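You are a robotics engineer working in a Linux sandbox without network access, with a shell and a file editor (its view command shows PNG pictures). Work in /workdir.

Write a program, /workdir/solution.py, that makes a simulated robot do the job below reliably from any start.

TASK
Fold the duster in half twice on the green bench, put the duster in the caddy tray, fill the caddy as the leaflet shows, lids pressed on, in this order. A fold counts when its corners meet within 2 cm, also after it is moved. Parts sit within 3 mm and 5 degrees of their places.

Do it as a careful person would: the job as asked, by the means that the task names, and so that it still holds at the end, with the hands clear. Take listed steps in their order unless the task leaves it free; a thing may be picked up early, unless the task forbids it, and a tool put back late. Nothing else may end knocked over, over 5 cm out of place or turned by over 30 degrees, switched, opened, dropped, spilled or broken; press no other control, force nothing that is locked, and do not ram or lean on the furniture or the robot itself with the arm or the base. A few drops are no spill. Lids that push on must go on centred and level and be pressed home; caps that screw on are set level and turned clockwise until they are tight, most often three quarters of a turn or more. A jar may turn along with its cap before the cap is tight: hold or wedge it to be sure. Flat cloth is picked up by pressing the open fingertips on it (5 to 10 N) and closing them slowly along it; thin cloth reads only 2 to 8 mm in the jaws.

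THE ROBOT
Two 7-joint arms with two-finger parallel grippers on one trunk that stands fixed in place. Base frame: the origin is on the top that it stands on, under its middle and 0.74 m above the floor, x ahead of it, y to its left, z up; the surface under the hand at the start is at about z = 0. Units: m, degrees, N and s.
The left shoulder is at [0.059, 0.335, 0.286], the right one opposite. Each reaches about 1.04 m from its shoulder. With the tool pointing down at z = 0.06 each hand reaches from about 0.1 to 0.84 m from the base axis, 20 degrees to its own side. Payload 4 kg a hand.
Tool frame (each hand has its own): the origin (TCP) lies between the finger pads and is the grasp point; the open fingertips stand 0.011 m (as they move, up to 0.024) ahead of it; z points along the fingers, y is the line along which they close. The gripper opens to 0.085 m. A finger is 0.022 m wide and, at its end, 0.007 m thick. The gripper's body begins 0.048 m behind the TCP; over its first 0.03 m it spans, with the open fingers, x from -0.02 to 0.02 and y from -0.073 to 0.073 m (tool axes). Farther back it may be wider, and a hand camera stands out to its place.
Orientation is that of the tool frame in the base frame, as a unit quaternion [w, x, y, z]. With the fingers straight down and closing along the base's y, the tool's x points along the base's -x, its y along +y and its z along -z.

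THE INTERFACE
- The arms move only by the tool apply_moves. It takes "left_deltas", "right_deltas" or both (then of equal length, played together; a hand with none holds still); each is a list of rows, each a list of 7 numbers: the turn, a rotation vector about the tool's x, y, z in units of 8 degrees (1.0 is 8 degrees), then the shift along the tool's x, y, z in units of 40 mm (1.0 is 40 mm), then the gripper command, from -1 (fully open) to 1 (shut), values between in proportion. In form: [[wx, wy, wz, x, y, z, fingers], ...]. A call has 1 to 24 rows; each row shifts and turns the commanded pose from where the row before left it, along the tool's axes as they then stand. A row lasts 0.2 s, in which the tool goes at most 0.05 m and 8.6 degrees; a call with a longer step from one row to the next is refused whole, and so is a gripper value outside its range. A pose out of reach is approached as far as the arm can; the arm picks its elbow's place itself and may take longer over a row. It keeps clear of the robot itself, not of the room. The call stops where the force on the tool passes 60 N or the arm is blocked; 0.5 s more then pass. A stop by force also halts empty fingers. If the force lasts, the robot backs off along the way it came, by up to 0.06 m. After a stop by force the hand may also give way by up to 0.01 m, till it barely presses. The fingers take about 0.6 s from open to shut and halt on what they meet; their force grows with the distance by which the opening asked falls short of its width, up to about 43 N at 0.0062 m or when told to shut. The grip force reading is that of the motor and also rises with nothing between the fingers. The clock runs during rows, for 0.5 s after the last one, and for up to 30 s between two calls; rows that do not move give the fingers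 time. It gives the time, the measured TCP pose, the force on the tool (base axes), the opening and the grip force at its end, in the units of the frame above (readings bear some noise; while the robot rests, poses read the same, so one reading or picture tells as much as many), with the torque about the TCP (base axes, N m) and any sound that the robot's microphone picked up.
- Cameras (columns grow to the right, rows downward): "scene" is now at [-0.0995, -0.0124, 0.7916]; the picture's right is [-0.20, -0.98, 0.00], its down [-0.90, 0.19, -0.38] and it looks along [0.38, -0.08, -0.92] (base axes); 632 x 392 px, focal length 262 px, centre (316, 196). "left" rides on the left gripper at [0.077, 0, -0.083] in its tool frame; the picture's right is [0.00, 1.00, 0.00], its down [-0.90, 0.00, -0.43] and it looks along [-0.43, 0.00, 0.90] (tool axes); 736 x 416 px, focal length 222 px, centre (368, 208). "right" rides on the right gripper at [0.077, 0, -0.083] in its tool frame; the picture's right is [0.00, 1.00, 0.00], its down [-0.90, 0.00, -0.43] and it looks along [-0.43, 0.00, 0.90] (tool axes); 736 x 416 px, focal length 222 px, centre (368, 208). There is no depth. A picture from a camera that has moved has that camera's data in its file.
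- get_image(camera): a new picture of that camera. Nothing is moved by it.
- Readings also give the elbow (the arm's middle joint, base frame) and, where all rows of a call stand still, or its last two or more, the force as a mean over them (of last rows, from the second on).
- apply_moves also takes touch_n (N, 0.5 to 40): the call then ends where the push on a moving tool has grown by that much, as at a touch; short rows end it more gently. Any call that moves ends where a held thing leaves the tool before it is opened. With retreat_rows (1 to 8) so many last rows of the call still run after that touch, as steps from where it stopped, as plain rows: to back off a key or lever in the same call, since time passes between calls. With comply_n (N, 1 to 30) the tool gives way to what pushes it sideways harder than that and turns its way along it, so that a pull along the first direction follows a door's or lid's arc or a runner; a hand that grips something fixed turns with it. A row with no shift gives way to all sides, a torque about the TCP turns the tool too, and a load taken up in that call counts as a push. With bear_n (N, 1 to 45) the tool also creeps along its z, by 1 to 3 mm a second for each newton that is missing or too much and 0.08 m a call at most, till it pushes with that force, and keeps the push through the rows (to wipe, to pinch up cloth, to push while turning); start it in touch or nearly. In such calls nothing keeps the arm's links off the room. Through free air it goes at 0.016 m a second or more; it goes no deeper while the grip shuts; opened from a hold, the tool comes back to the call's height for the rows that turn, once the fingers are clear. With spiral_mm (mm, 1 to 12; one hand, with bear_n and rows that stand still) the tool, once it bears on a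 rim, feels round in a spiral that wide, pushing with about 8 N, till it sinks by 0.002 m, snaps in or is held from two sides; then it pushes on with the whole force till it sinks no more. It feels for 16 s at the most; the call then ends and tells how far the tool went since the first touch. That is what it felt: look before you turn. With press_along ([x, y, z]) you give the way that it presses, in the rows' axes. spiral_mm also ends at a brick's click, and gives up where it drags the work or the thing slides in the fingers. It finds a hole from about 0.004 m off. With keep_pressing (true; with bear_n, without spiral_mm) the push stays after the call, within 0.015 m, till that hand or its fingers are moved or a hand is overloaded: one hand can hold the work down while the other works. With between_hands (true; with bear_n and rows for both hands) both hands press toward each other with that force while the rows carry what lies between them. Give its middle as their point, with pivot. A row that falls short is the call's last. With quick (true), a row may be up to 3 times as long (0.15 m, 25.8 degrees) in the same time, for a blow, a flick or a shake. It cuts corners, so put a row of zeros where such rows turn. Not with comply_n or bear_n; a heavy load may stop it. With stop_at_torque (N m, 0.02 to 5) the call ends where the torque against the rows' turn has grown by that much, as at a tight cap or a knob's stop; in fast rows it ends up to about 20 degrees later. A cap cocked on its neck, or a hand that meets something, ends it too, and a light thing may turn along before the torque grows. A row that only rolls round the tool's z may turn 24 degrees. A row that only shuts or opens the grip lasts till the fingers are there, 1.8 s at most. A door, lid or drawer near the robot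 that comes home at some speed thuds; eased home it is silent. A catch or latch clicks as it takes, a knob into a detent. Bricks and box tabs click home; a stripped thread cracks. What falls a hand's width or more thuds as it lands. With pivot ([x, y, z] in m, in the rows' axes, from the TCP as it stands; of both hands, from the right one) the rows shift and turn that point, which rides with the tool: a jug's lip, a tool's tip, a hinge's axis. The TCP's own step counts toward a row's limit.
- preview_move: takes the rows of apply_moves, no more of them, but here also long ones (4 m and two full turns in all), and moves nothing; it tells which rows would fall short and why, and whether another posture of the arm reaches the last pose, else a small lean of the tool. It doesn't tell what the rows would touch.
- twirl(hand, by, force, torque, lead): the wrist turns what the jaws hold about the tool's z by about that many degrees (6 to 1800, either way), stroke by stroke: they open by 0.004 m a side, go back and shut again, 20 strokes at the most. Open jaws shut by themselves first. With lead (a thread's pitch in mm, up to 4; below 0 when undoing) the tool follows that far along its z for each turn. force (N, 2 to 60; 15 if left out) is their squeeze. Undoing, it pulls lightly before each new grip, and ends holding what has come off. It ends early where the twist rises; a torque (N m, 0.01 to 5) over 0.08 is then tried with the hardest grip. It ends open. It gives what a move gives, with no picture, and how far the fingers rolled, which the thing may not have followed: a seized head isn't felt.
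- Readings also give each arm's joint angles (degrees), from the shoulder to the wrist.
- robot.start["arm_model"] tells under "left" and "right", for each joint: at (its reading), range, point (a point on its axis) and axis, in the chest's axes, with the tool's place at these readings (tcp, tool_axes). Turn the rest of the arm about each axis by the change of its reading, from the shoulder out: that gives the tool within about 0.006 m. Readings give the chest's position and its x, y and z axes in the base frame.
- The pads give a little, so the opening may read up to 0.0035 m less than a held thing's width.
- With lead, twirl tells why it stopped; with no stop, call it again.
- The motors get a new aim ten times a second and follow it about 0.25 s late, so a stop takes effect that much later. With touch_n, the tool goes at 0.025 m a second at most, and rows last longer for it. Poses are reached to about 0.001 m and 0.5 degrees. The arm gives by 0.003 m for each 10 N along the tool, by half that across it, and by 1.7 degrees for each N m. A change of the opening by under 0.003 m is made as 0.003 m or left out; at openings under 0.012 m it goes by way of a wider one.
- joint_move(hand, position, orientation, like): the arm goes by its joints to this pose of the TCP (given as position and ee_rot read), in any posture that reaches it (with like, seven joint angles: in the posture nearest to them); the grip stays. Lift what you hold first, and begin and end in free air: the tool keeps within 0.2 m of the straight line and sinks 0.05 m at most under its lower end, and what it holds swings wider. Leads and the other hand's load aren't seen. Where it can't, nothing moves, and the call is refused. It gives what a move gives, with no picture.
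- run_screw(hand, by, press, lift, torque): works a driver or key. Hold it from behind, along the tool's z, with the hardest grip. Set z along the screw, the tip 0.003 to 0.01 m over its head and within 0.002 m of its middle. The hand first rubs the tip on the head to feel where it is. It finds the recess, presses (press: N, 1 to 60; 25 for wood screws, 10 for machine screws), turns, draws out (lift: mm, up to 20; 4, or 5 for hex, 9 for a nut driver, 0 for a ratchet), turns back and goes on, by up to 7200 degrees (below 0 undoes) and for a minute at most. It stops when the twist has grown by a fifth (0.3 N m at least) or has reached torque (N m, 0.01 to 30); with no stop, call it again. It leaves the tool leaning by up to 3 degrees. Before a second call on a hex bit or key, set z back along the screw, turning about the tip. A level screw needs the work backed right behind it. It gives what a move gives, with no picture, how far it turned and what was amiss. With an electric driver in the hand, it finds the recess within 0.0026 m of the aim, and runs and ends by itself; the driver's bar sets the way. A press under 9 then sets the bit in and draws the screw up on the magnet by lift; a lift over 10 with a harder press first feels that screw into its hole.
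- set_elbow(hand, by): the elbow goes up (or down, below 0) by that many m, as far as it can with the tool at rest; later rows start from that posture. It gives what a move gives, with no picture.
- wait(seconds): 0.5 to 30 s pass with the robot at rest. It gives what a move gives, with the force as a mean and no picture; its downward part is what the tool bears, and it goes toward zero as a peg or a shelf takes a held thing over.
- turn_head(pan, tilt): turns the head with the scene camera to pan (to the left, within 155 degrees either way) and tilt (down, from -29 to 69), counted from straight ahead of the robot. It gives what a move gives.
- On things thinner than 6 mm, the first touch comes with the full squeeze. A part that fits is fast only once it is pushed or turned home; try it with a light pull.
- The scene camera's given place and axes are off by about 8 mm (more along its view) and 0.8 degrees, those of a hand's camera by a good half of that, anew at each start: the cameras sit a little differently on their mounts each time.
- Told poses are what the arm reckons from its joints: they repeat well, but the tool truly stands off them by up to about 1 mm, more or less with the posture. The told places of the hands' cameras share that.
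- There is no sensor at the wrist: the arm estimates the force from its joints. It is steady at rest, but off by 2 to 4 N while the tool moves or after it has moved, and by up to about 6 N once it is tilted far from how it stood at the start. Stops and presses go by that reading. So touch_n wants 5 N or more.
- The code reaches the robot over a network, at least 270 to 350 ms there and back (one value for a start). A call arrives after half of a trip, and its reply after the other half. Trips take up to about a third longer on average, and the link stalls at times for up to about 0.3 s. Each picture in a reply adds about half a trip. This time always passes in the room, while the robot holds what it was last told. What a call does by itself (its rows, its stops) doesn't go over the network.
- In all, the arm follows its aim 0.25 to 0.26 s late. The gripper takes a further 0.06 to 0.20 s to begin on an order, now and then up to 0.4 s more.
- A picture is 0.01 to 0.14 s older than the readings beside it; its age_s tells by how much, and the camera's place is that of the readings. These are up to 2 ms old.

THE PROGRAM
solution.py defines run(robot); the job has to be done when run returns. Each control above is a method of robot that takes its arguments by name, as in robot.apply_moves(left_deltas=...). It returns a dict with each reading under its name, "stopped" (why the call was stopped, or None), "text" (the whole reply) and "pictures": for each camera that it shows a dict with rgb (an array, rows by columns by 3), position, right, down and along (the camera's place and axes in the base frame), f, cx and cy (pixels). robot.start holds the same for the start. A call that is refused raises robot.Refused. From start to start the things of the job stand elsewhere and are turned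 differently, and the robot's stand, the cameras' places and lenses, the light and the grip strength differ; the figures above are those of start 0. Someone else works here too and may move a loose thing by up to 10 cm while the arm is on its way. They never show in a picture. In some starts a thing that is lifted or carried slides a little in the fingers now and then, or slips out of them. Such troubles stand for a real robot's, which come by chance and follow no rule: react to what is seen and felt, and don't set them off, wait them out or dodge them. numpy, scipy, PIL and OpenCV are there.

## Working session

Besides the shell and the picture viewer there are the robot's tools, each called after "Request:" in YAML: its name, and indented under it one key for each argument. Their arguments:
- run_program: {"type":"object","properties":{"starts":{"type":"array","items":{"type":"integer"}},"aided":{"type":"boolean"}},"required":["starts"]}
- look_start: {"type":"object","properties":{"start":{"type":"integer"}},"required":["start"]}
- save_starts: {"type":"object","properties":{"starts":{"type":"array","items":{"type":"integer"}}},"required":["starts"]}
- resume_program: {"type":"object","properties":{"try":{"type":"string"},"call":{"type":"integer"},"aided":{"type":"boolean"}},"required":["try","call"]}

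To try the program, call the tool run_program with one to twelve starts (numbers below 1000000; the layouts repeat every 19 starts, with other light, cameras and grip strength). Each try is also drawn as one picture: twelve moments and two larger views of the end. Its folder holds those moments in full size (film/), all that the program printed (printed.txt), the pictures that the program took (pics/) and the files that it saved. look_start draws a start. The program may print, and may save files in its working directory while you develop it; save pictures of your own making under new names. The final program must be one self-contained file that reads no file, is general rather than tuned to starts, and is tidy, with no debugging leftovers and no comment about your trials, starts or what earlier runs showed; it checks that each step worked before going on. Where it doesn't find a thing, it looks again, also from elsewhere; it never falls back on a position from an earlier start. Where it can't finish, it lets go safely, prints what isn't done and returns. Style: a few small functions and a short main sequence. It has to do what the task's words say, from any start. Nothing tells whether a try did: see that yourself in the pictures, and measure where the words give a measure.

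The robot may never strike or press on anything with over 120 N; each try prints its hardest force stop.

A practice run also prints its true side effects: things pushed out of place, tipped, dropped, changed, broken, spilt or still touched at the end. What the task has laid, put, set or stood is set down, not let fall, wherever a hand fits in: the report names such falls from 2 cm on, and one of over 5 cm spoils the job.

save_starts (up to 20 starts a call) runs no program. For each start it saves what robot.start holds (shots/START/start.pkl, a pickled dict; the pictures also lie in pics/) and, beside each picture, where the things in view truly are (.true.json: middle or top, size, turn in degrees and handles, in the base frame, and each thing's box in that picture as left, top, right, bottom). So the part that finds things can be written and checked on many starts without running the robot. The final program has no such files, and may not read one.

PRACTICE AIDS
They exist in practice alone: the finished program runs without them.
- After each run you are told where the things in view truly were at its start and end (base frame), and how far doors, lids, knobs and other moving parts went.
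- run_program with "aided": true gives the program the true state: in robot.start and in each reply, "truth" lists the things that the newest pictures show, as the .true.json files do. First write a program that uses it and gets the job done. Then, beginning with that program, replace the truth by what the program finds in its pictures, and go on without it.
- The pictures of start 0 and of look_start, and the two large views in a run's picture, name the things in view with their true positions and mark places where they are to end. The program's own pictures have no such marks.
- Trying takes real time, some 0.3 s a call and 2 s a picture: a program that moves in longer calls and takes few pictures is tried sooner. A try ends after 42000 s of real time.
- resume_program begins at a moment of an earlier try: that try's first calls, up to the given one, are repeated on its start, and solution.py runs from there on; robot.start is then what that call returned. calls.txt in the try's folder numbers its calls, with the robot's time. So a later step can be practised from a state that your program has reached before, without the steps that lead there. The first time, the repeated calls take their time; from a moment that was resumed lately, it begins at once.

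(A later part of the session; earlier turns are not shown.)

```bash
cd /workdir && python3 - <<'E'
import sys,re; sys.path.insert(0,'dev')
from ed import sub
sub('src/85_cloth.py','end1=(0.40, 0.41, 40), end2=(0.385, 0.36, 25)','end1=(0.405, 0.40, 45), end2=(0.37, 0.345, 80)',
'''    far, near = view.quad[[3, 0]]
''','''    sides = np.stack([np.roll(view.quad, -1, axis=0), view.quad], axis=1)[:, ::-1]
    far, near = max(sides, key=lambda side: side.sum(axis=0) @ heading(P['end2'][2] - 90))
''',
'''    path = ((0.26, 0.02, 0.4), (0.22, 0.03, 0.4), (0.19, 0.052, 0.4), (0.1, 0.052, 0.7), (0.022, 0.018 + P['low'], 1))
    way = [abreast(rig, middle - 0.015 * inward, 0.017, line, tilt=15)]
    way += [abreast(rig, apply(rig.room.caddy, (0, y, 0)), z, norm(line) * X, tilt=share * P['tilt']) for y, z, share in path]
''','''    way, tail, goal = [], middle + 0.13 * inward, apply(rig.room.caddy, (0, 0.385, 0))
    for share in (0.9, 0.6, 0.3, 0):
        angle = share * bearing(line)
        way.append(abreast(rig, goal + share ** 2 * (tail - goal) - 0.13 * heading(angle + 90), 0.018, norm(line) * heading(angle), tilt=15))
    path = ((0.22, 0.03, 0.4), (0.19, 0.052, 0.4), (0.1, 0.052, 0.7), (0.022, 0.018 + P['low'], 1))
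    way += [abreast(rig, apply(rig.room.caddy, (0, y, 0)), z, norm(line) * X, tilt=share * P['tilt']) for y, z, share in path]
''','''    carry(rig, way[:4], 0.06)
''','''    carry(rig, way[:4], 0.06)
    cnote(rig, f'turned {rig.width("left")} {rig.width("right")}', HANDS)
    carry(rig, way[4:6], 0.06)
''','carry(rig, way[4:], 0.06)','carry(rig, way[6:], 0.06)')
s=open('src/85_cloth.py').read()
i=s.rindex('return end + 0.06 * heading(120)'); s=s[:i]+'return end + 0.06 * heading(170)'+s[i+len('return end + 0.06 * heading(120)'):]
open('src/85_cloth.py','w').write(s)
sub('dev/t_dry.py','rect(.361,.456,.288,.144,40)','rect(.363,.442,.288,.144,45)','rect(.36,.415,.144,.144,25)','rect(.311,.355,.144,.144,80)')
E
cat > dev/dry.sh <<'E'
#!/bin/bash
cd /workdir; (python3 dev/t_dry.py ${1:-0 1 3 4 5 2} > /tmp/a.txt 2>&1 & python3 dev/t_dry.py ${2:-6 7 8 9 10 11} > /tmp/b.txt 2>&1; wait; cat /tmp/a.txt /tmp/b.txt | grep -vE "agree|VIEW|drag|draw|spread|pinched|fold_|  t " | cut -c1-200)
E
chmod +x dev/dry.sh; dev/build.sh dev/cloth_notes.py dev/exp13.py && P="dict(scoop=1,higher=.012)" dev/dry.sh
```

```text
start 0 [ 0.415 -0.107  0.   ]
[    4]    left dies at row 10 of 23 [0.4853, 0.1593, 0.0417] alive 39 reached True clear -0.0088 room -0.0088 33 slack 7.1158 jump 0.1045 [62.0, 89.0, 101.0, 91.0, -75.0, 105.0, 18.0]
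[    4]    right ok 4
[    4] TROUBLE the arms cannot work together there
start 1 [ 0.365 -0.157  0.   ]
   stow 40 s, cpu 0.7
start 3 [ 0.365 -0.157  0.   ]
[    4]    left dies at row 9 of 22 [0.4411, 0.111, 0.0417] alive 36 reached True clear -0.0122 room -0.0122 33 slack 6.7344 jump 0.1263 [72.0, 89.0, 101.0, 93.0, -74.0, 105.0, 10.0]
[    5]    right ok 3
[    5] TROUBLE the arms cannot work together there
start 4 [ 0.415 -0.157  0.   ]
[    4]    left dies at row 10 of 23 [0.4844, 0.107, 0.0415] alive 36 reached True clear -0.0066 room -0.0066 33 slack 6.4676 jump 0.1458 [67.0, 89.0, 101.0, 84.0, -75.0, 106.0, 8.0]
[    4]    right ok 5
[    4] TROUBLE the arms cannot work together there
start 5 [ 0.415 -0.207  0.   ]
   stow 40 s, cpu 0.6
[    4]   HERE left [47.0, 61.0, -12.0, 42.0, 10.0, 80.0, -56.0] clear 0.0579 room 0.0579 33 [0.5552, -0.1975, 0.201] own 0.2908 slack 24.5
[    4]   HERE right [38.0, 34.0, 89.0, 116.0, 143.0, -68.0, -53.0] clear 0.1022 room 0.1022 10 [0.3158, -0.3258, 0.571] own 0.1872 slack 23.9
[    4]   frame 0 [0.39, -0.188, 0.25] n 46 clear -0.0405 slack 29.9793 room 0.0756 5 other -0.0305 14 8 [0.3149, -0.2154, 0.549] [0.2762, -0.2378, 0.6119] [63.0, 44.0, -5.0, 54.0, 19.0, 82.0, -89.0]
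[    4] TROUBLE the left arm has no clear way to [ 0.39 -0.19  0.25]
start 2 [ 0.415 -0.207  0.   ]
   stow 40 s, cpu 0.7
[    5]   HERE left [47.0, 61.0, -13.0, 42.0, 9.0, 81.0, -55.0] clear 0.0573 room 0.0573 33 [0.5557, -0.1978, 0.2006] own 0.2899 slack 23.8
[    5]   HERE right [38.0, 34.0, 89.0, 116.0, 143.0, -68.0, -53.0] clear 0.1021 room 0.1021 10 [0.3163, -0.3253, 0.5705] own 0.187 slack 24.0
[    5]   frame 0 [0.39, -0.188, 0.25] n 46 clear -0.0416 slack 30.0044 room 0.0754 5 other -0.0316 14 8 [0.3149, -0.2154, 0.549] [0.2769, -0.2371, 0.6112] [63.0, 44.0, -5.0, 54.0, 19.0, 82.0, -89.0]
[    5] TROUBLE the left arm has no clear way to [ 0.39 -0.19  0.25]
start 6 [ 0.415 -0.207  0.   ]
[    4] TROUBLE the hands have no room there
start 7 [ 0.415 -0.107  0.   ]
[    4]    left dies at row 10 of 23 [0.4845, 0.157, 0.0415] alive 39 reached True clear -0.0067 room -0.0067 33 slack 8.0701 jump 0.1491 [65.0, 90.0, 102.0, 90.0, -74.0, 104.0, 16.0]
[    4]    right ok 4
[    4] TROUBLE the arms cannot work together there
start 8 [ 0.415 -0.207  0.   ]
[    4] TROUBLE the hands have no room there
start 9 [ 0.365 -0.157  0.   ]
   stow 42 s, cpu 0.7
start 10 [ 0.415 -0.107  0.   ]
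   stow 42 s, cpu 0.7
[    6]   no swing right [-53.0, 18.0, -59.0, 117.0, 19.0, 55.0, 44.0] [0.02, -0.013, -0.056, -0.082, -0.055, -0.067, -0.039, -0.008, 0.021, 0.044, 0.057, 0.057]
[    6]   HERE left [46.0, 62.0, -15.0, 44.0, 20.0, 93.0, -58.0] clear 0.0286 room 0.0521 33 [0.5565, -0.1283, 0.1914] own 0.2583 slack 19.1
[    6]   HERE right [28.0, 21.0, 1.0, 130.0, 135.0, -20.0, 13.0] clear 0.0286 room 0.0523 35 [0.3581, -0.0974, 0.0901] own 0.1931 slack 11.7
[    7]   no swing right [-53.0, 18.0, -59.0, 117.0, 19.0, 55.0, 44.0] [0.02, -0.013, -0.056, -0.082, -0.055, -0.067, -0.039, -0.008, 0.021, 0.044, 0.057, 0.057]
[    7]   HERE left [46.0, 62.0, -15.0, 44.0, 20.0, 93.0, -58.0] clear 0.0286 room 0.0521 33 [0.5565, -0.1283, 0.1914] own 0.2583 slack 19.1
[    7]   HERE right [28.0, 21.0, 1.0, 130.0, 135.0, -20.0, 13.0] clear 0.0286 room 0.0523 35 [0.3581, -0.0974, 0.0901] own 0.1931 slack 11.7
[    8]   no swing right [-53.0, 18.0, -59.0, 117.0, 19.0, 55.0, 44.0] [0.029, -0.012, -0.051, -0.055, -0.05, -0.046, -0.024, 0.004, 0.028, 0.048, 0.059, 0.057]
[    8]   HERE left [46.0, 62.0, -15.0, 44.0, 20.0, 93.0, -58.0] clear 0.0286 room 0.0521 33 [0.5565, -0.1283, 0.1914] own 0.2583 slack 19.1
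[    8]   HERE right [28.0, 21.0, 1.0, 130.0, 135.0, -20.0, 13.0] clear 0.0286 room 0.0523 35 [0.3581, -0.0974, 0.0901] own 0.1931 slack 11.7
[    8]   HERE left [46.0, 62.0, -15.0, 44.0, 20.0, 93.0, -58.0] clear 0.0286 room 0.0521 33 [0.5565, -0.1283, 0.1914] own 0.2583 slack 19.1
[    8]   HERE right [28.0, 21.0, 1.0, 130.0, 135.0, -20.0, 13.0] clear 0.0286 room 0.0523 35 [0.3581, -0.0974, 0.0901] own 0.1931 slack 11.7
[    8]   frame 0 [0.375, -0.358, 0.2] n 45 clear 0.0575 slack 24.1169 room 0.1132 12 other 0.0675 46 17 [0.4088, -0.2794, 0.29] [0.4806, -0.163, 0.3284] [-22.0, 10.0, -19.0, 118.0, 4.0, 53.0, 61.0]
[    8] TROUBLE the right arm has no clear way to [ 0.38 -0.36  0.2 ]
start 11 [ 0.365 -0.157  0.   ]
[    5]    left dies at row 9 of 23 [0.4479, 0.1168, 0.0417] alive 36 reached True clear -0.0057 room -0.0057 33 slack 32.6597 jump 0.077 [3.0, 59.0, -51.0, 90.0, -134.0, -70.0, 93.0]
[    5]    right ok 3
[    5] TROUBLE the arms cannot work together there
```

```bash
cd /workdir && cp src/85_cloth.py dev/old_85_sled.py && python3 - <<'E'
import sys,re; sys.path.insert(0,'dev')
from ed import sub
s=open('src/85_cloth.py').read()
a,b=s.index('def stow('),s.index('def loosen(')
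s=s[:a]+'''def stow(rig, view):
    """Carry the folded duster by its last crease and lay it in the tray."""
    if P['carry'] != 'H':
        return stow_by_corner(rig, view)
    sides = np.stack([view.quad, np.roll(view.quad, -1, axis=0)], axis=1)
    left, right = max(sides, key=lambda side: side.sum(axis=0) @ heading(P['end2'][2] - 90))
    along, opening = unit(left - right), P['stow_open']
    inward, tips = np.cross(Z, along), np.array([left - 0.022 * along, right + 0.014 * along])
    middle, line = tips.mean(axis=0) + (P['face'] - opening / 2) * inward, tips[0] - tips[1]
    grips = abreast(rig, middle, 0, line, square=True, tilt=5)
    shut = abreast(rig, middle + (opening / 2 - 0.003) * inward, P['stow_z'], line, square=True, tilt=15)
    end = level(apply(rig.room.caddy, (0.058, 0.079, 0)))
    path = ((0.17, 0.185, 0.3), (0.16, 0.16, 0.3), (0.115, 0.138, 0.5), (0.09, 0.114, 0.7), (0.04, 0.058, 0.9), (0, 0.018 + P['low'], 0.9))
    down = [abreast(rig, end - back * X, height, norm(line) * Y, tilt=share * P['tilt']) for back, height, share in path]
    up = [abreast(rig, middle, 0.04, line, tilt=15), abreast(rig, middle + 0.04 * inward, 0.2, line, tilt=10), abreast(rig, end - 0.15 * X, 0.21, norm(line) * Y, tilt=10), down[0]]
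    off = off_crease(down[-1], 0.008)
    come_down(rig, view, grips, up + down + off, opening)
    rig.glide({"left": [shifted(rig.tool("left"), 0.04 * Z)]}, 0.08)
    press = {'bear_n': P['stow_force']} if P['stow_force'] else {}
    shut_on(rig, ["right"], {"right": shut["right"]}, **press)
    rig.glide({"right": [shifted(shut["right"], P['raise'] * Z)]}, 0.05)
    cnote(rig, f'tent {rig.width("right")}', HANDS)
    rig.glide({"left": [shifted(grips["left"], 0.005 * Z)]}, 0.05)
    shut_on(rig, ["left"], {"left": shut["left"]}, **press)
    cnote(rig, f'pinched {rig.width("left")} {rig.width("right")}', grips)
    look(rig, 'right')
    lay(rig, up, down[1:], off)
    return apply(rig.room.caddy, (0, 0.079, 0))


def stow_by_corner(rig, view):
    """Carry the folded duster by the corner at which all its layers are joined, and lay it in the tray."""
    corner = max(view.quad, key=lambda point: point @ heading(P['end2'][2] - 135))
    way, opening = unit(level(corner - view.middle)), P['stow_open']

    def held(point, height, angle, tilt, square=False):
        return holding(rig, [level(point, height)], [angle + 270], [(0, -tilt)], square, ["right"])

    grip = held(corner - (P['face'] - opening / 2) * way, 0, bearing(way), 5, True)
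    shut = held(corner - (P['face'] - 0.003) * way, P['stow_z'], bearing(way), 15, True)
    if P['carry'] == 'C':
        up = [held(corner, 0.03, bearing(way), 15), held(apply(rig.room.caddy, (-0.045, 0.2, 0)), 0.1, -55, 20)]
        path = ((-0.04, 0.12, 0.1, 0.7), (0.02, 0.055, 0.058, 1), (0.056, 0.02, 0.018 + P['low'], 1))
    else:
        up = [held(corner - 0.02 * way, 0.05, bearing(way), 15), held(corner - 0.07 * way, 0.24, bearing(way), 5), held(apply(rig.room.caddy, (-0.12, 0.195, 0)), 0.24, -45, 5)]
        path = ((-0.07, 0.145, 0.205, 0.3), (-0.03, 0.105, 0.175, 0.5), (0.025, 0.05, 0.08, 1), (0.056, 0.02, 0.018 + P['low'], 1))
    down = [held(apply(rig.room.caddy, (x, y, 0)), z, -45, share * P['tilt']) for x, y, z, share in path]
    off = [{"right": shifted(down[-1]["right"], step)} for step in (0.012 * heading(-45), 0.012 * heading(-45) + 0.02 * Z, 0.06 * Z)]
    rig.travel("left", pose(beside(rig, 0.42, 0.5) + 0.25 * Z, downward(250, 25)))
    come_down(rig, view, grip, up + down + off, opening)
    shut_on(rig, ["right"], shut, **({'bear_n': P['stow_force']} if P['stow_force'] else {}))
    cnote(rig, f'pinched 0 {rig.width("right")}', ["right"], 'right')
    carry(rig, up, 0.08)
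    cnote(rig, f'hung 0 {rig.width("right")}', ["right"], 'right')
    look(rig, 'left')
    carry(rig, down, 0.07)
    cnote(rig, 'laid', ["right"], 'right')
    lay_off(rig, off)
    return apply(rig.room.caddy, (0, 0.079, 0))


'''+s[b:]
open('src/85_cloth.py','w').write(s)
sub('src/85_cloth.py','face=0.0245, stow_open=0.035, stow_z=0.0, stow_force=0, scoop=0)',"face=0.024, stow_open=0.036, stow_z=0.005, stow_force=0, carry='H')\nP['raise'] = 0.02",
'slants=((0, 0), (0, 0)), square=False):','slants=((0, 0), (0, 0)), square=False, hands=HANDS):','dict(zip(HANDS, column))','dict(zip(hands, column))',
'''    close = TopView([look(rig, "left")], apply(grips["left"], Z * fingertip(0)), 0.04)''','''    hand = min(grips)
    close = TopView([look(rig, hand)], apply(grips[hand], Z * fingertip(0)), 0.04)''',
'''    rig.jaws(dict.fromkeys(HANDS, 0.016), 3)
    try:
        rig.glide({h: [s[h] for s in off] for h in HANDS}, 0.05)
    except Slipped:    # cloth that still leant on a finger
        rig.glide({h: [s[h] for s in off[1:]] for h in HANDS}, 0.05)''','''    rig.jaws(dict.fromkeys(off[0], 0.016), 3)
    try:
        rig.glide({h: [s[h] for s in off] for h in off[0]}, 0.05)
    except Slipped:    # cloth that still leant on a finger
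        rig.glide({h: [s[h] for s in off[1:]] for h in off[0]}, 0.05)''')
e=open('dev/exp13.py').read()
e=e[:e.index('S1=')]+'''H1=dict(carry='H'); H2=dict(carry='H',stow_force=5); C1=dict(carry='C',face=.03,stow_open=.042); C2=dict(carry='C',face=.03,stow_open=.042,stow_force=5)
K1=dict(C1,carry='K'); K2=dict(C2,carry='K')
VAR={k:{**a,**b} for k,(a,b) in enumerate([(A,H1),(B,C1),(C,K1),(D,H2),(E,C2),(A,K2),(B,H1),(C,C1),(D,K1),(E,H2),(B,K2),(C,C2)])}
'''+e[e.index('def run'):]
open('dev/exp13.py','w').write(e)
E
dev/build.sh dev/cloth_notes.py dev/exp13.py && P="dict(carry='H',higher=.012)" dev/dry.sh "0 3 4" "6 9 7"; P="dict(carry='C')" dev/dry.sh "1 4" "7 11";  P="dict(carry='K')" dev/dry.sh "2 5" "8 10"
```

```text
DUPLICATES ['P']
start 0 [ 0.415 -0.107  0.   ]
   stow 49 s, cpu 0.5
start 3 [ 0.365 -0.157  0.   ]
   stow 49 s, cpu 0.5
start 4 [ 0.415 -0.157  0.   ]
   stow 48 s, cpu 0.6
start 6 [ 0.415 -0.207  0.   ]
   stow 48 s, cpu 0.6
start 9 [ 0.365 -0.157  0.   ]
   stow 49 s, cpu 0.5
start 7 [ 0.415 -0.107  0.   ]
   stow 49 s, cpu 0.6
start 1 [ 0.365 -0.157  0.   ]
   stow 28 s, cpu 0.2
start 4 [ 0.415 -0.157  0.   ]
   stow 28 s, cpu 0.2
start 7 [ 0.415 -0.107  0.   ]
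   stow 28 s, cpu 0.2
start 11 [ 0.365 -0.157  0.   ]
   stow 28 s, cpu 0.2
start 2 [ 0.415 -0.207  0.   ]
   stow 35 s, cpu 0.2
start 5 [ 0.415 -0.207  0.   ]
   stow 35 s, cpu 0.2
start 8 [ 0.415 -0.207  0.   ]
   stow 35 s, cpu 0.2
start 10 [ 0.415 -0.107  0.   ]
   stow 35 s, cpu 0.2
```

```bash
cd /workdir && ls && wc -l solution.py src/*.py dev/cloth_notes.py dev/exp13.py && cat dev/exp13.py
```

```text
__pycache__
calls.pkl
dev
pics
runs
shots
solution.py
src
start0
v
  1878 solution.py
   119 src/10_geom.py
   117 src/20_arm.py
   247 src/30_rig.py
   122 src/40_see.py
   141 src/45_shape.py
    82 src/50_caddy.py
   156 src/55_parts.py
   134 src/60_plan.py
   152 src/70_fill.py
   133 src/80_cloth_see.py
   387 src/85_cloth.py
    42 dev/cloth_notes.py
    15 dev/exp13.py
  3725 total
A=dict(open1=.045,tent=.05,back=.015,open2=.035,higher=.012)
B=dict(open1=.07,tent=.03,back=.003,open2=.04)
C=dict(open1=.045,tent=.03,back=.003,open2=.03)
D=dict(open1=.045,tent=.03,back=.003,open2=.04,force2=5)
E=dict(open1=.06,tent=.04,back=.005,open2=.035)
H1=dict(carry='H'); H2=dict(carry='H',stow_force=5); C1=dict(carry='C',face=.03,stow_open=.042); C2=dict(carry='C',face=.03,stow_open=.042,stow_force=5)
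K1=dict(C1,carry='K'); K2=dict(C2,carry='K')
VAR={k:{**a,**b} for k,(a,b) in enumerate([(A,H1),(B,C1),(C,K1),(D,H2),(E,C2),(A,K2),(B,H1),(C,C1),(D,K1),(E,H2),(B,K2),(C,C2)])}
def run(robot):
    rig=Rig(Spy(robot)); w=which(rig); v=VAR.get(w,VAR[11]); P.update(v); log(w,v)
    try: do_duster(rig,prepare(rig))
    except Trouble as e: log('END',e)
    except Exception:
        import traceback; log('CRASH',traceback.format_exc())
    rig.robot.turn_head(pan=-150,tilt=-25); rig.robot.get_image(camera='scene')
```

```bash
cd /workdir && cat src/85_cloth.py
```

```text
# ---------------------------------------------------------------- handling the duster

P = dict(flap=0.045, end1=(0.405, 0.40, 45), end2=(0.37, 0.345, 80), top=-1, tilt=35, low=0.013, out=0.022, inset1=0.02, closed=0.012, inset=0.025,
         open1=0.045, tent=0.03, back=0.003, open2=0.035, force2=0, hover2=0.005, higher=0.0, face=0.024, stow_open=0.036, stow_z=0.005, stow_force=0, carry='H')
P['raise'] = 0.02


def beside(rig, x, y):
    """A place on the bench: x ahead of the robot, y to the left of the caddy's middle."""
    return np.array([x, rig.room.board[1, 3] + y, 0])


def stand_back(rig, y=0.05):
    rig.travel("right", pose(apply(rig.room.board, (-0.04, y, 0.2)), downward(-120)))


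def overview(rig, middle):
    """Look at the whole duster from two places above it."""
    stand_back(rig, min(0.05, middle[1] - rig.room.board[1, 3] - 0.33))
    rig.jaws({"left": FULL_OPEN})
    for _ in range(3):
        spots = [level(middle, 0.25) + (-0.025, y, 0) for y in (-0.06, 0.06)]
        pictures = []
        for spot in sorted(spots, key=lambda spot: norm(spot - rig.tool("left")[:3, 3])):
            rig.travel("left", pose(np.maximum(spot, (0.3, -1, 0)), downward(200, -15)))
            pictures.append(look(rig, "left"))
        view = TopView(pictures, middle)
        if view.whole:
            return view
        middle = view.middle
    raise Trouble("the duster is partly hidden")


def holding(rig, tips, yaws, slants=((0, 0), (0, 0)), square=False, hands=HANDS):
    """Poses that put the shut fingertips of the left hand, or of both, on these points."""
    poses, shortfall = rig.stance(*(dict(zip(hands, column)) for column in (tips, yaws, slants)), square)
    if shortfall > 0.015:
        raise NoRoom("the hands have no room there")
    return poses


def abreast(rig, middle, height, line, square=False, twist=None, tilt=0):
    """Poses for both hands at the ends of a line from the right one to the left one. Close together, both cameras stand outside.

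    A tilt moves the wrists to the right of that line."""
    tips = level(middle, height) + np.outer([0.5, -0.5], line)
    twist = twist or 180 * (norm(line) > 0.135)
    return holding(rig, tips, bearing(line) + np.array([180, twist]), ((3, -tilt), (-3, -tilt)) if twist else ((6, -tilt), (6, tilt)), square)


def tips_of(rig, hands=HANDS):
    return np.array([apply(rig.tool(h), Z * fingertip(0)) for h in hands])


def carry(rig, stances, speed=0.1):
    """Move through these poses, and make sure that the cloth is still held."""
    rig.glide({h: [s[h] for s in stances] for h in stances[0]}, speed)
    if min(rig.width(h) for h in stances[0]) < 0.0008:
        raise Trouble("the duster is not in the fingers")


def come_down(rig, view, grips, onward, opening):
    """Bring the fingertips down on the cloth, unless it has moved since it was seen."""
    low = {h: shifted(f, Z * (0.005 + 0.011 * abs(f[2, 0]))) for h, f in grips.items()}
    rig.jaws(dict.fromkeys(grips, min(opening, 0.025)))
    apart = {h: 0.03 * unit(level(f[:3, 3] - np.mean(list(grips.values()), axis=0)[:3, 3])) for h, f in grips.items()}
    rig.line_up({h: [shifted(low[h], 0.05 * Z + apart[h]), low[h], *(s[h] for s in onward)] for h in grips})
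    hand = min(grips)
    close = TopView([look(rig, hand)], apply(grips[hand], Z * fingertip(0)), 0.04)
    log('  agree', round(np.mean((view.at(view.mask, close.points(np.argwhere(close.seen))) > 0.5) == close.mask[close.seen]), 2))
    if np.mean((view.at(view.mask, close.points(np.argwhere(close.seen))) > 0.5) == close.mask[close.seen]) < 0.75:
        raise Trouble("the duster has moved")
    rig.jaws(dict.fromkeys(grips, opening))
    rig.glide({h: [low[h] @ pose(Z * (fingertip(0) - fingertip(opening)))] for h in grips}, 0.08)


def shut_on(rig, hands, goals=None, **press):
    """Close the fingers slowly along the cloth; the hands may meanwhile move to given poses."""
    start, count = rig.command(hands[0]), round(rig.opening[hands[0]] / 0.0045)
    rows = {h: np.c_[np.zeros((count + 4, 6)), np.r_[np.full(3, start), np.linspace(start, 1, count), 1]] for h in hands}
    for hand in goals or ():
        move = inv(rig.tool(hand)) @ goals[hand]
        rows[hand][4:-1, :6] = np.r_[Rotation.from_matrix(move[:3, :3]).as_rotvec(degrees=True) / 8, move[:3, 3] / 0.04] / (count - 1)
    rig.opening.update(dict.fromkeys(hands, 0))
    with suppress(Slipped):    # layers that shift between the closing fingers
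        rig.play(rows, **press)
    rig.play(dict.fromkeys(hands, [[0] * 6 + [1]]))
    log('  pinched', rig.robot.n, [(rig.width(h), round(angle_between(rig.tool(h)[:3, 2], -Z))) for h in hands])
    if min(rig.width(h) for h in hands) < 0.0008:
        raise Trouble("the fingers closed on nothing")


def pinch(rig, view, grips, onward, opening=0.045, **press):
    """Bring the open fingertips down to the cloth and take hold of it."""
    come_down(rig, view, grips, onward, opening)
    shut_on(rig, list(grips), **press)
    cnote(rig, f'pinched {rig.width("left")} {rig.width("right")}', grips)


def release(rig, hands, by=(0.05 * Z,)):
    """Open the fingers a little and lift them off."""
    rig.jaws(dict.fromkeys(hands, 0.025), 4)
    above = {h: [shifted(rig.tool(h), step) for step in by] for h in hands}
    try:
        rig.glide(above, 0.06)
    except Slipped:    # cloth that still leant on a finger
        rig.glide({h: path[-1:] for h, path in above.items()}, 0.06)


def drag_along(rig, view, spot, goal):
    """Press the shut fingertips on the cloth and draw it along the bench."""
    yaw = (bearing(spot - view.middle) - 35) % 180 + 125
    start, end = (holding(rig, [level(p, 0.001)], [yaw]) for p in (spot, goal))
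    come_down(rig, view, start, [end], 0)
    rig.play({"left": [[0] * 6 + [1]] * 6}, bear_n=8)
    rig.glide({"left": [end["left"]]}, 0.09, bear_n=8)
    cnote(rig, 'slid', ['left'])
    rig.glide({"left": [shifted(rig.tool("left"), 0.07 * Z)]}, 0.08)
    return level(goal) + 0.13 * unit(level(view.middle - goal))


def draw_out(rig, view):
    """Draw the duster along by a corner, away from where it is tucked under, which rolls that out. A heap is drawn away from the robot."""
    moves, folds, heaped = [], view.folds(), view.area < 0.35 * SIDE ** 2
    for goal in (beside(rig, *place) for place in ((0.65, 0.35), (0.65, 0.56), (0.28, 0.56), (0.26, 0.35), (0.28, 0.23), (0.42, 0.23))):
        furthest = view.corner_towards(unit(level(goal - view.middle)))
        for corner, worth in [(c, 1 + 0.6 * c.hemmed) for c in view.corners] + [(furthest, 0.3)]:
            way = level(goal - corner.point)
            outward = np.interp(angle_between(way, corner.point - view.middle), [50 + 30 * heaped, 90], [1, 0])
            gain = 50 + np.maximum(-folds @ unit(way), 0).sum() + 300 * heaped * unit(way)[0]
            moves.append((worth * outward * gain * min(norm(way), 0.24), corner, goal))
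    for _, corner, goal in sorted(moves, key=lambda move: -move[0]):
        with suppress(NoRoom):
            log('  drag', mm(corner.point[:2] - beside(rig, 0, 0)[:2]), mm(goal[:2] - beside(rig, 0, 0)[:2]))
            return drag_along(rig, view, corner.point + 0.014 * unit(corner.sides.sum(axis=0)), goal)
    raise Trouble("the duster is out of reach")


def neighbours(view, hems):
    """Pairs of corners, for the left and the right hand, that seem to end one edge and show so many hems; the handiest first."""
    pairs = []
    for left, right in itertools.permutations(view.corners, 2):
        line, shown = left.point - right.point, sum((left.hemmed, right.hemmed))
        (a, a_in), (b, b_in) = left.sides_by(-line), right.sides_by(line)
        if (0.13 < norm(line) < 0.31 and -10 < bearing(line) < 150 and max(angle_between([a, -b], -line)) < 40 and a_in @ b_in > 0
                and shown >= hems):
            tucked = np.abs(view.folds() @ unit(line)).sum() - np.maximum(view.folds() @ unit(a_in + b_in), 0).sum()
            pairs.append((abs(bearing(line) - 90) / 50 + tucked / 150 - 0.2 * a_in[0] - shown - 3 * norm(line), left, right))
    return [pair[1:] for pair in sorted(pairs, key=lambda pair: pair[0])]


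def stretch(rig, held, widest):
    """Part the hands until the cloth between them is taut; gives a span that is just short of that."""
    if not rig.glide({h: [frame] for h, frame in held(widest).items()}, 0.02, touch_n=7):
        return widest
    span = norm(np.subtract(*tips_of(rig))) - 0.008
    carry(rig, [held(span)])
    return span


def spread(rig, view, left, right):
    """Hang the duster up by two corners and lay it out flat. A pinch leaves a crease, so it is made well inside the edge."""
    line, flap = left.point - right.point, P['flap']
    sides = np.array([left.sides_by(-line), right.sides_by(line)])
    tips = np.array([level(left.point), level(right.point)]) + 0.02 * sides[:, 0] + flap * sides[:, 1]
    yaws = [bearing(line) + (bearing(side) - bearing(line) + 90) % 180 + 90 for side in sides[:, 0]]
    way = heading(5) * np.sign(np.cross(line, sides[:, 1].sum(axis=0))[2])
    start, length, first = beside(rig, 0.475, 0.455) - 0.17 * way, SIDE - flap - 0.015, max(norm(tips[0] - tips[1]), 0.15)

    def held(span, gone=0, height=length + 0.05):
        return abreast(rig, start + gone * way, height, span * heading(95), twist=180)

    def down(span):
        path = ((0.005, length + 0.01), (0.04, length - 0.015), (0.08, length - 0.045), (0.27, 0.035), (0.315, 0.012))
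        return [held(span, *point) for point in path]

    up = [holding(rig, tips + 0.04 * Z, yaws), abreast(rig, (tips.mean(axis=0) + start) / 2, 0.19, first * unit(unit(line) + Y), twist=180), held(first)]
    pinch(rig, view, holding(rig, tips, yaws, square=True), [*up, held(0.244), *down(0.244)], bear_n=8)
    carry(rig, up, 0.12)
    span = stretch(rig, held, 0.244) if first < 0.235 else 0.244
    cnote(rig, f'hung {first:.3f} {span:.3f} {way[0]:.0f}', HANDS)
    carry(rig, down(span))
    release(rig, HANDS)
    return start + 0.195 * way


def trail(rig, end, line):
    """Poses that lay hanging cloth down by its crease: it lands at a slant, and is dragged so that all its layers stay taut."""
    path = ((0.19, 0.165, 0.3), (0.18, 0.142, 0.3), (0.125, 0.12, 0.5), (0.095, 0.096, 0.7), (0.04, 0.04, 1), (0, P['low'], 1))
    return [abreast(rig, end + back * unit(np.cross(Z, line)), height, line, tilt=share * P['tilt']) for back, height, share in path]


def off_crease(stance, by):
    """Poses that draw slanting fingers off a crease, so that it falls flat."""
    way = unit(np.cross(stance["left"][:3, 3] - stance["right"][:3, 3], Z))
    return [{h: shifted(f, step) for h, f in stance.items()} for step in (by * way, by * way + 0.02 * Z, 0.06 * Z)]


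def lay_off(rig, off):
    """Open the fingers a little and move them through these poses."""
    rig.jaws(dict.fromkeys(off[0], 0.016), 3)
    try:
        rig.glide({h: [s[h] for s in off] for h in off[0]}, 0.05)
    except Slipped:    # cloth that still leant on a finger
        rig.glide({h: [s[h] for s in off[1:]] for h in off[0]}, 0.05)


def halving(rig, middle, line, end, angle):
    """Poses that lift the cloth by a line across its middle, those that then lay it down on its side, and those that leave it."""
    down = trail(rig, end, norm(line) * heading(angle))
    start = end + 0.19 * heading(angle + 90)
    return [abreast(rig, middle, 0.05, line), abreast(rig, (middle + start) / 2, 0.17, line),
            abreast(rig, start, 0.17, norm(line) * unit(unit(line) + heading(angle))), down[0]], down[1:], off_crease(down[-1], P['out'])


def lay(rig, up, down, off):
    carry(rig, up)
    cnote(rig, f'hung {rig.width("left")} {rig.width("right")}', HANDS)
    look(rig, 'right')
    carry(rig, down, 0.08)
    cnote(rig, 'laid', HANDS)
    look(rig, 'right')
    lay_off(rig, off)


def fold_once(rig, view, ends, *_):
    """Fold the duster in half: pick it up by both ends of its middle line, and lay it down on its side."""
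    middle, line, end = ends.mean(axis=0), (ends[0] - ends[1]) - 2 * P['inset1'] * unit(ends[0] - ends[1]), beside(rig, *P['end1'][:2])
    up, down, off = halving(rig, middle, line, end, P['end1'][2])
    pinch(rig, view, abreast(rig, middle, 0, line, square=True), up + down + off, bear_n=8)
    lay(rig, up, down, off)
    return end + 0.06 * heading(120)


def fold_again(rig, view, ends, *_):
    """Fold the doubled duster across. Lifting its crease raises both layers into a ridge for the other hand."""
    inward = unit(ends[0] - ends[1])
    tips = ends + np.outer([-P['inset'], P['closed']], inward)
    middle, line, end = tips.mean(axis=0), tips[0] - tips[1], beside(rig, *P['end2'][:2])
    up, down, off = ([{**s, "right": s["right"] @ pose(-P['higher'] * Z)} for s in part] for part in halving(rig, middle, line, end, P['end2'][2]))
    grips = abreast(rig, middle, 0, line, square=True)
    come_down(rig, view, grips, up + down + off, P['open1'])
    rig.glide({"left": [shifted(rig.tool("left"), 0.04 * Z)]}, 0.08)
    shut_on(rig, ["right"], bear_n=8)
    rig.jaws({"left": P['open2']})
    rig.glide({"right": [shifted(grips["right"], P['tent'] * Z)]}, 0.05)
    rig.glide({"right": [shifted(grips["right"], P['back'] * Z)]}, 0.05)
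    cnote(rig, f'tent {rig.width("right")}', HANDS)
    rig.glide({"left": [shifted(grips["left"], P['hover2'] * Z)]}, 0.05)
    shut_on(rig, ["left"], **({'bear_n': P['force2']} if P['force2'] else {}))
    cnote(rig, f'pinched {rig.width("left")} {rig.width("right")}', HANDS)
    look(rig, 'right')
    lay(rig, up, down, off)
    return end + 0.06 * heading(170)


def first_fold(view):
    """The ends of the line for the first fold and the way to lay it, if one half lies flat; that half is to end on top."""
    halves = [(view.quad[edge], unit(view.quad[other] - view.quad[edge]), way) for edge, other, way in (([2, 3], [1, 0], Y), ([1, 0], [2, 3], -Y))]
    for edge, sides, way in sorted(halves, key=lambda half: np.abs(half[1] @ unit(half[0][1] - half[0][0])).max()):
        if view.flat_from(edge, sides):
            return edge + SIDE / 2 * sides, way * P['top'], 1
    return None


def second_fold(view):
    """The ends of the line for the second fold, and the way to lay it."""
    ends = (view.quad + np.roll(view.quad, -1, axis=0))[np.argsort(view.size)[2:]] / 2
    return ends[np.argsort(-ends @ heading(120))], -X, 2


def stow(rig, view):
    """Carry the folded duster by its last crease and lay it in the tray."""
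    if P['carry'] != 'H':
        return stow_by_corner(rig, view)
    sides = np.stack([view.quad, np.roll(view.quad, -1, axis=0)], axis=1)
    left, right = max(sides, key=lambda side: side.sum(axis=0) @ heading(P['end2'][2] - 90))
    along, opening = unit(left - right), P['stow_open']
    inward, tips = np.cross(Z, along), np.array([left - 0.022 * along, right + 0.014 * along])
    middle, line = tips.mean(axis=0) + (P['face'] - opening / 2) * inward, tips[0] - tips[1]
    grips = abreast(rig, middle, 0, line, square=True, tilt=5)
    shut = abreast(rig, middle + (opening / 2 - 0.003) * inward, P['stow_z'], line, square=True, tilt=15)
    end = level(apply(rig.room.caddy, (0.058, 0.079, 0)))
    path = ((0.17, 0.185, 0.3), (0.16, 0.16, 0.3), (0.115, 0.138, 0.5), (0.09, 0.114, 0.7), (0.04, 0.058, 0.9), (0, 0.018 + P['low'], 0.9))
    down = [abreast(rig, end - back * X, height, norm(line) * Y, tilt=share * P['tilt']) for back, height, share in path]
    up = [abreast(rig, middle, 0.04, line, tilt=15), abreast(rig, middle + 0.04 * inward, 0.2, line, tilt=10), abreast(rig, end - 0.15 * X, 0.21, norm(line) * Y, tilt=10), down[0]]
    off = off_crease(down[-1], 0.008)
    come_down(rig, view, grips, up + down + off, opening)
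    rig.glide({"left": [shifted(rig.tool("left"), 0.04 * Z)]}, 0.08)
    press = {'bear_n': P['stow_force']} if P['stow_force'] else {}
    shut_on(rig, ["right"], {"right": shut["right"]}, **press)
    rig.glide({"right": [shifted(shut["right"], P['raise'] * Z)]}, 0.05)
    cnote(rig, f'tent {rig.width("right")}', HANDS)
    rig.glide({"left": [shifted(grips["left"], 0.005 * Z)]}, 0.05)
    shut_on(rig, ["left"], {"left": shut["left"]}, **press)
    cnote(rig, f'pinched {rig.width("left")} {rig.width("right")}', grips)
    look(rig, 'right')
    lay(rig, up, down[1:], off)
    return apply(rig.room.caddy, (0, 0.079, 0))


def stow_by_corner(rig, view):
    """Carry the folded duster by the corner at which all its layers are joined, and lay it in the tray."""
    corner = max(view.quad, key=lambda point: point @ heading(P['end2'][2] - 135))
    way, opening = unit(level(corner - view.middle)), P['stow_open']

    def held(point, height, angle, tilt, square=False):
        return holding(rig, [level(point, height)], [angle + 270], [(0, -tilt)], square, ["right"])

    grip = held(corner - (P['face'] - opening / 2) * way, 0, bearing(way), 5, True)
    shut = held(corner - (P['face'] - 0.003) * way, P['stow_z'], bearing(way), 15, True)
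    if P['carry'] == 'C':
        up = [held(corner, 0.03, bearing(way), 15), held(apply(rig.room.caddy, (-0.045, 0.2, 0)), 0.1, -55, 20)]
        path = ((-0.04, 0.12, 0.1, 0.7), (0.02, 0.055, 0.058, 1), (0.056, 0.02, 0.018 + P['low'], 1))
    else:
        up = [held(corner - 0.02 * way, 0.05, bearing(way), 15), held(corner - 0.07 * way, 0.24, bearing(way), 5), held(apply(rig.room.caddy, (-0.12, 0.195, 0)), 0.24, -45, 5)]
        path = ((-0.07, 0.145, 0.205, 0.3), (-0.03, 0.105, 0.175, 0.5), (0.025, 0.05, 0.08, 1), (0.056, 0.02, 0.018 + P['low'], 1))
    down = [held(apply(rig.room.caddy, (x, y, 0)), z, -45, share * P['tilt']) for x, y, z, share in path]
    off = [{"right": shifted(down[-1]["right"], step)} for step in (0.012 * heading(-45), 0.012 * heading(-45) + 0.02 * Z, 0.06 * Z)]
    rig.travel("left", pose(beside(rig, 0.42, 0.5) + 0.25 * Z, downward(250, 25)))
    come_down(rig, view, grip, up + down + off, opening)
    shut_on(rig, ["right"], shut, **({'bear_n': P['stow_force']} if P['stow_force'] else {}))
    cnote(rig, f'pinched 0 {rig.width("right")}', ["right"], 'right')
    carry(rig, up, 0.08)
    cnote(rig, f'hung 0 {rig.width("right")}', ["right"], 'right')
    look(rig, 'left')
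    carry(rig, down, 0.07)
    cnote(rig, 'laid', ["right"], 'right')
    lay_off(rig, off)
    return apply(rig.room.caddy, (0, 0.079, 0))


def loosen(rig, view, hems):
    """Get the duster to lie more open than it does."""
    for pair in neighbours(view, hems):
        with suppress(NoRoom):
            return spread(rig, view, *pair)
        log('  no room')
    return draw_out(rig, view)


def put_down(rig):
    """Lower whatever the fingers still hold, and let go of it."""
    hands = [h for h in HANDS if rig.opening[h] == 0]
    with suppress(Trouble):
        if hands and tips_of(rig, hands)[:, 2].min() > 0.02:
            rig.glide({h: [shifted(rig.tool(h), (0.02 - tips_of(rig, [h])[0, 2]) * Z)] for h in hands}, 0.06)
    for hand in HANDS:
        let_go(rig, hand)


def layers_of(view):
    """2 or 4 if the duster lies neatly folded once or twice; else None."""
    if view.waviness < 0.012 and view.hem_depth() < 0.025:
        for layers, sizes in ((2, (1, 1, 2, 2)), (4, (1, 1, 1, 1))):
            if np.abs(np.sort(view.size) - np.multiply(sizes, SIDE / 2) - 0.003).max() < 0.02:
                return layers
    return None


def do_duster(rig, middle):
    """Spread the duster, fold it twice and put it in the tray, each time going by how it is seen to lie."""
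    for attempt in range(10):
        try:
            view = overview(rig, middle)
            middle, layers = view.middle, layers_of(view)
            vnote(rig, view, layers)
            if middle[1] < rig.room.board[1, 3] + 0.18:
                return
            elif layers == 4 or rig.folded == 2 and view.waviness < 0.02:
                middle = stow(rig, view)
            elif layers == 2:
                middle = fold_again(rig, view, *second_fold(view))
            elif fold := first_fold(view):
                middle = fold_once(rig, view, *fold)
            elif rig.folded:
                return
            else:
                middle = loosen(rig, view, 1 if attempt % 4 == 3 else 2)
            rig.folded = layers
        except Trouble as trouble:
            log('TROUBLE', trouble)
            if rig.folded and 'moved' not in str(trouble)[-12:] or 'refused' in str(trouble) and rig.folded: return
            put_down(rig)
    raise Trouble("the duster is not folded and in the tray")
```

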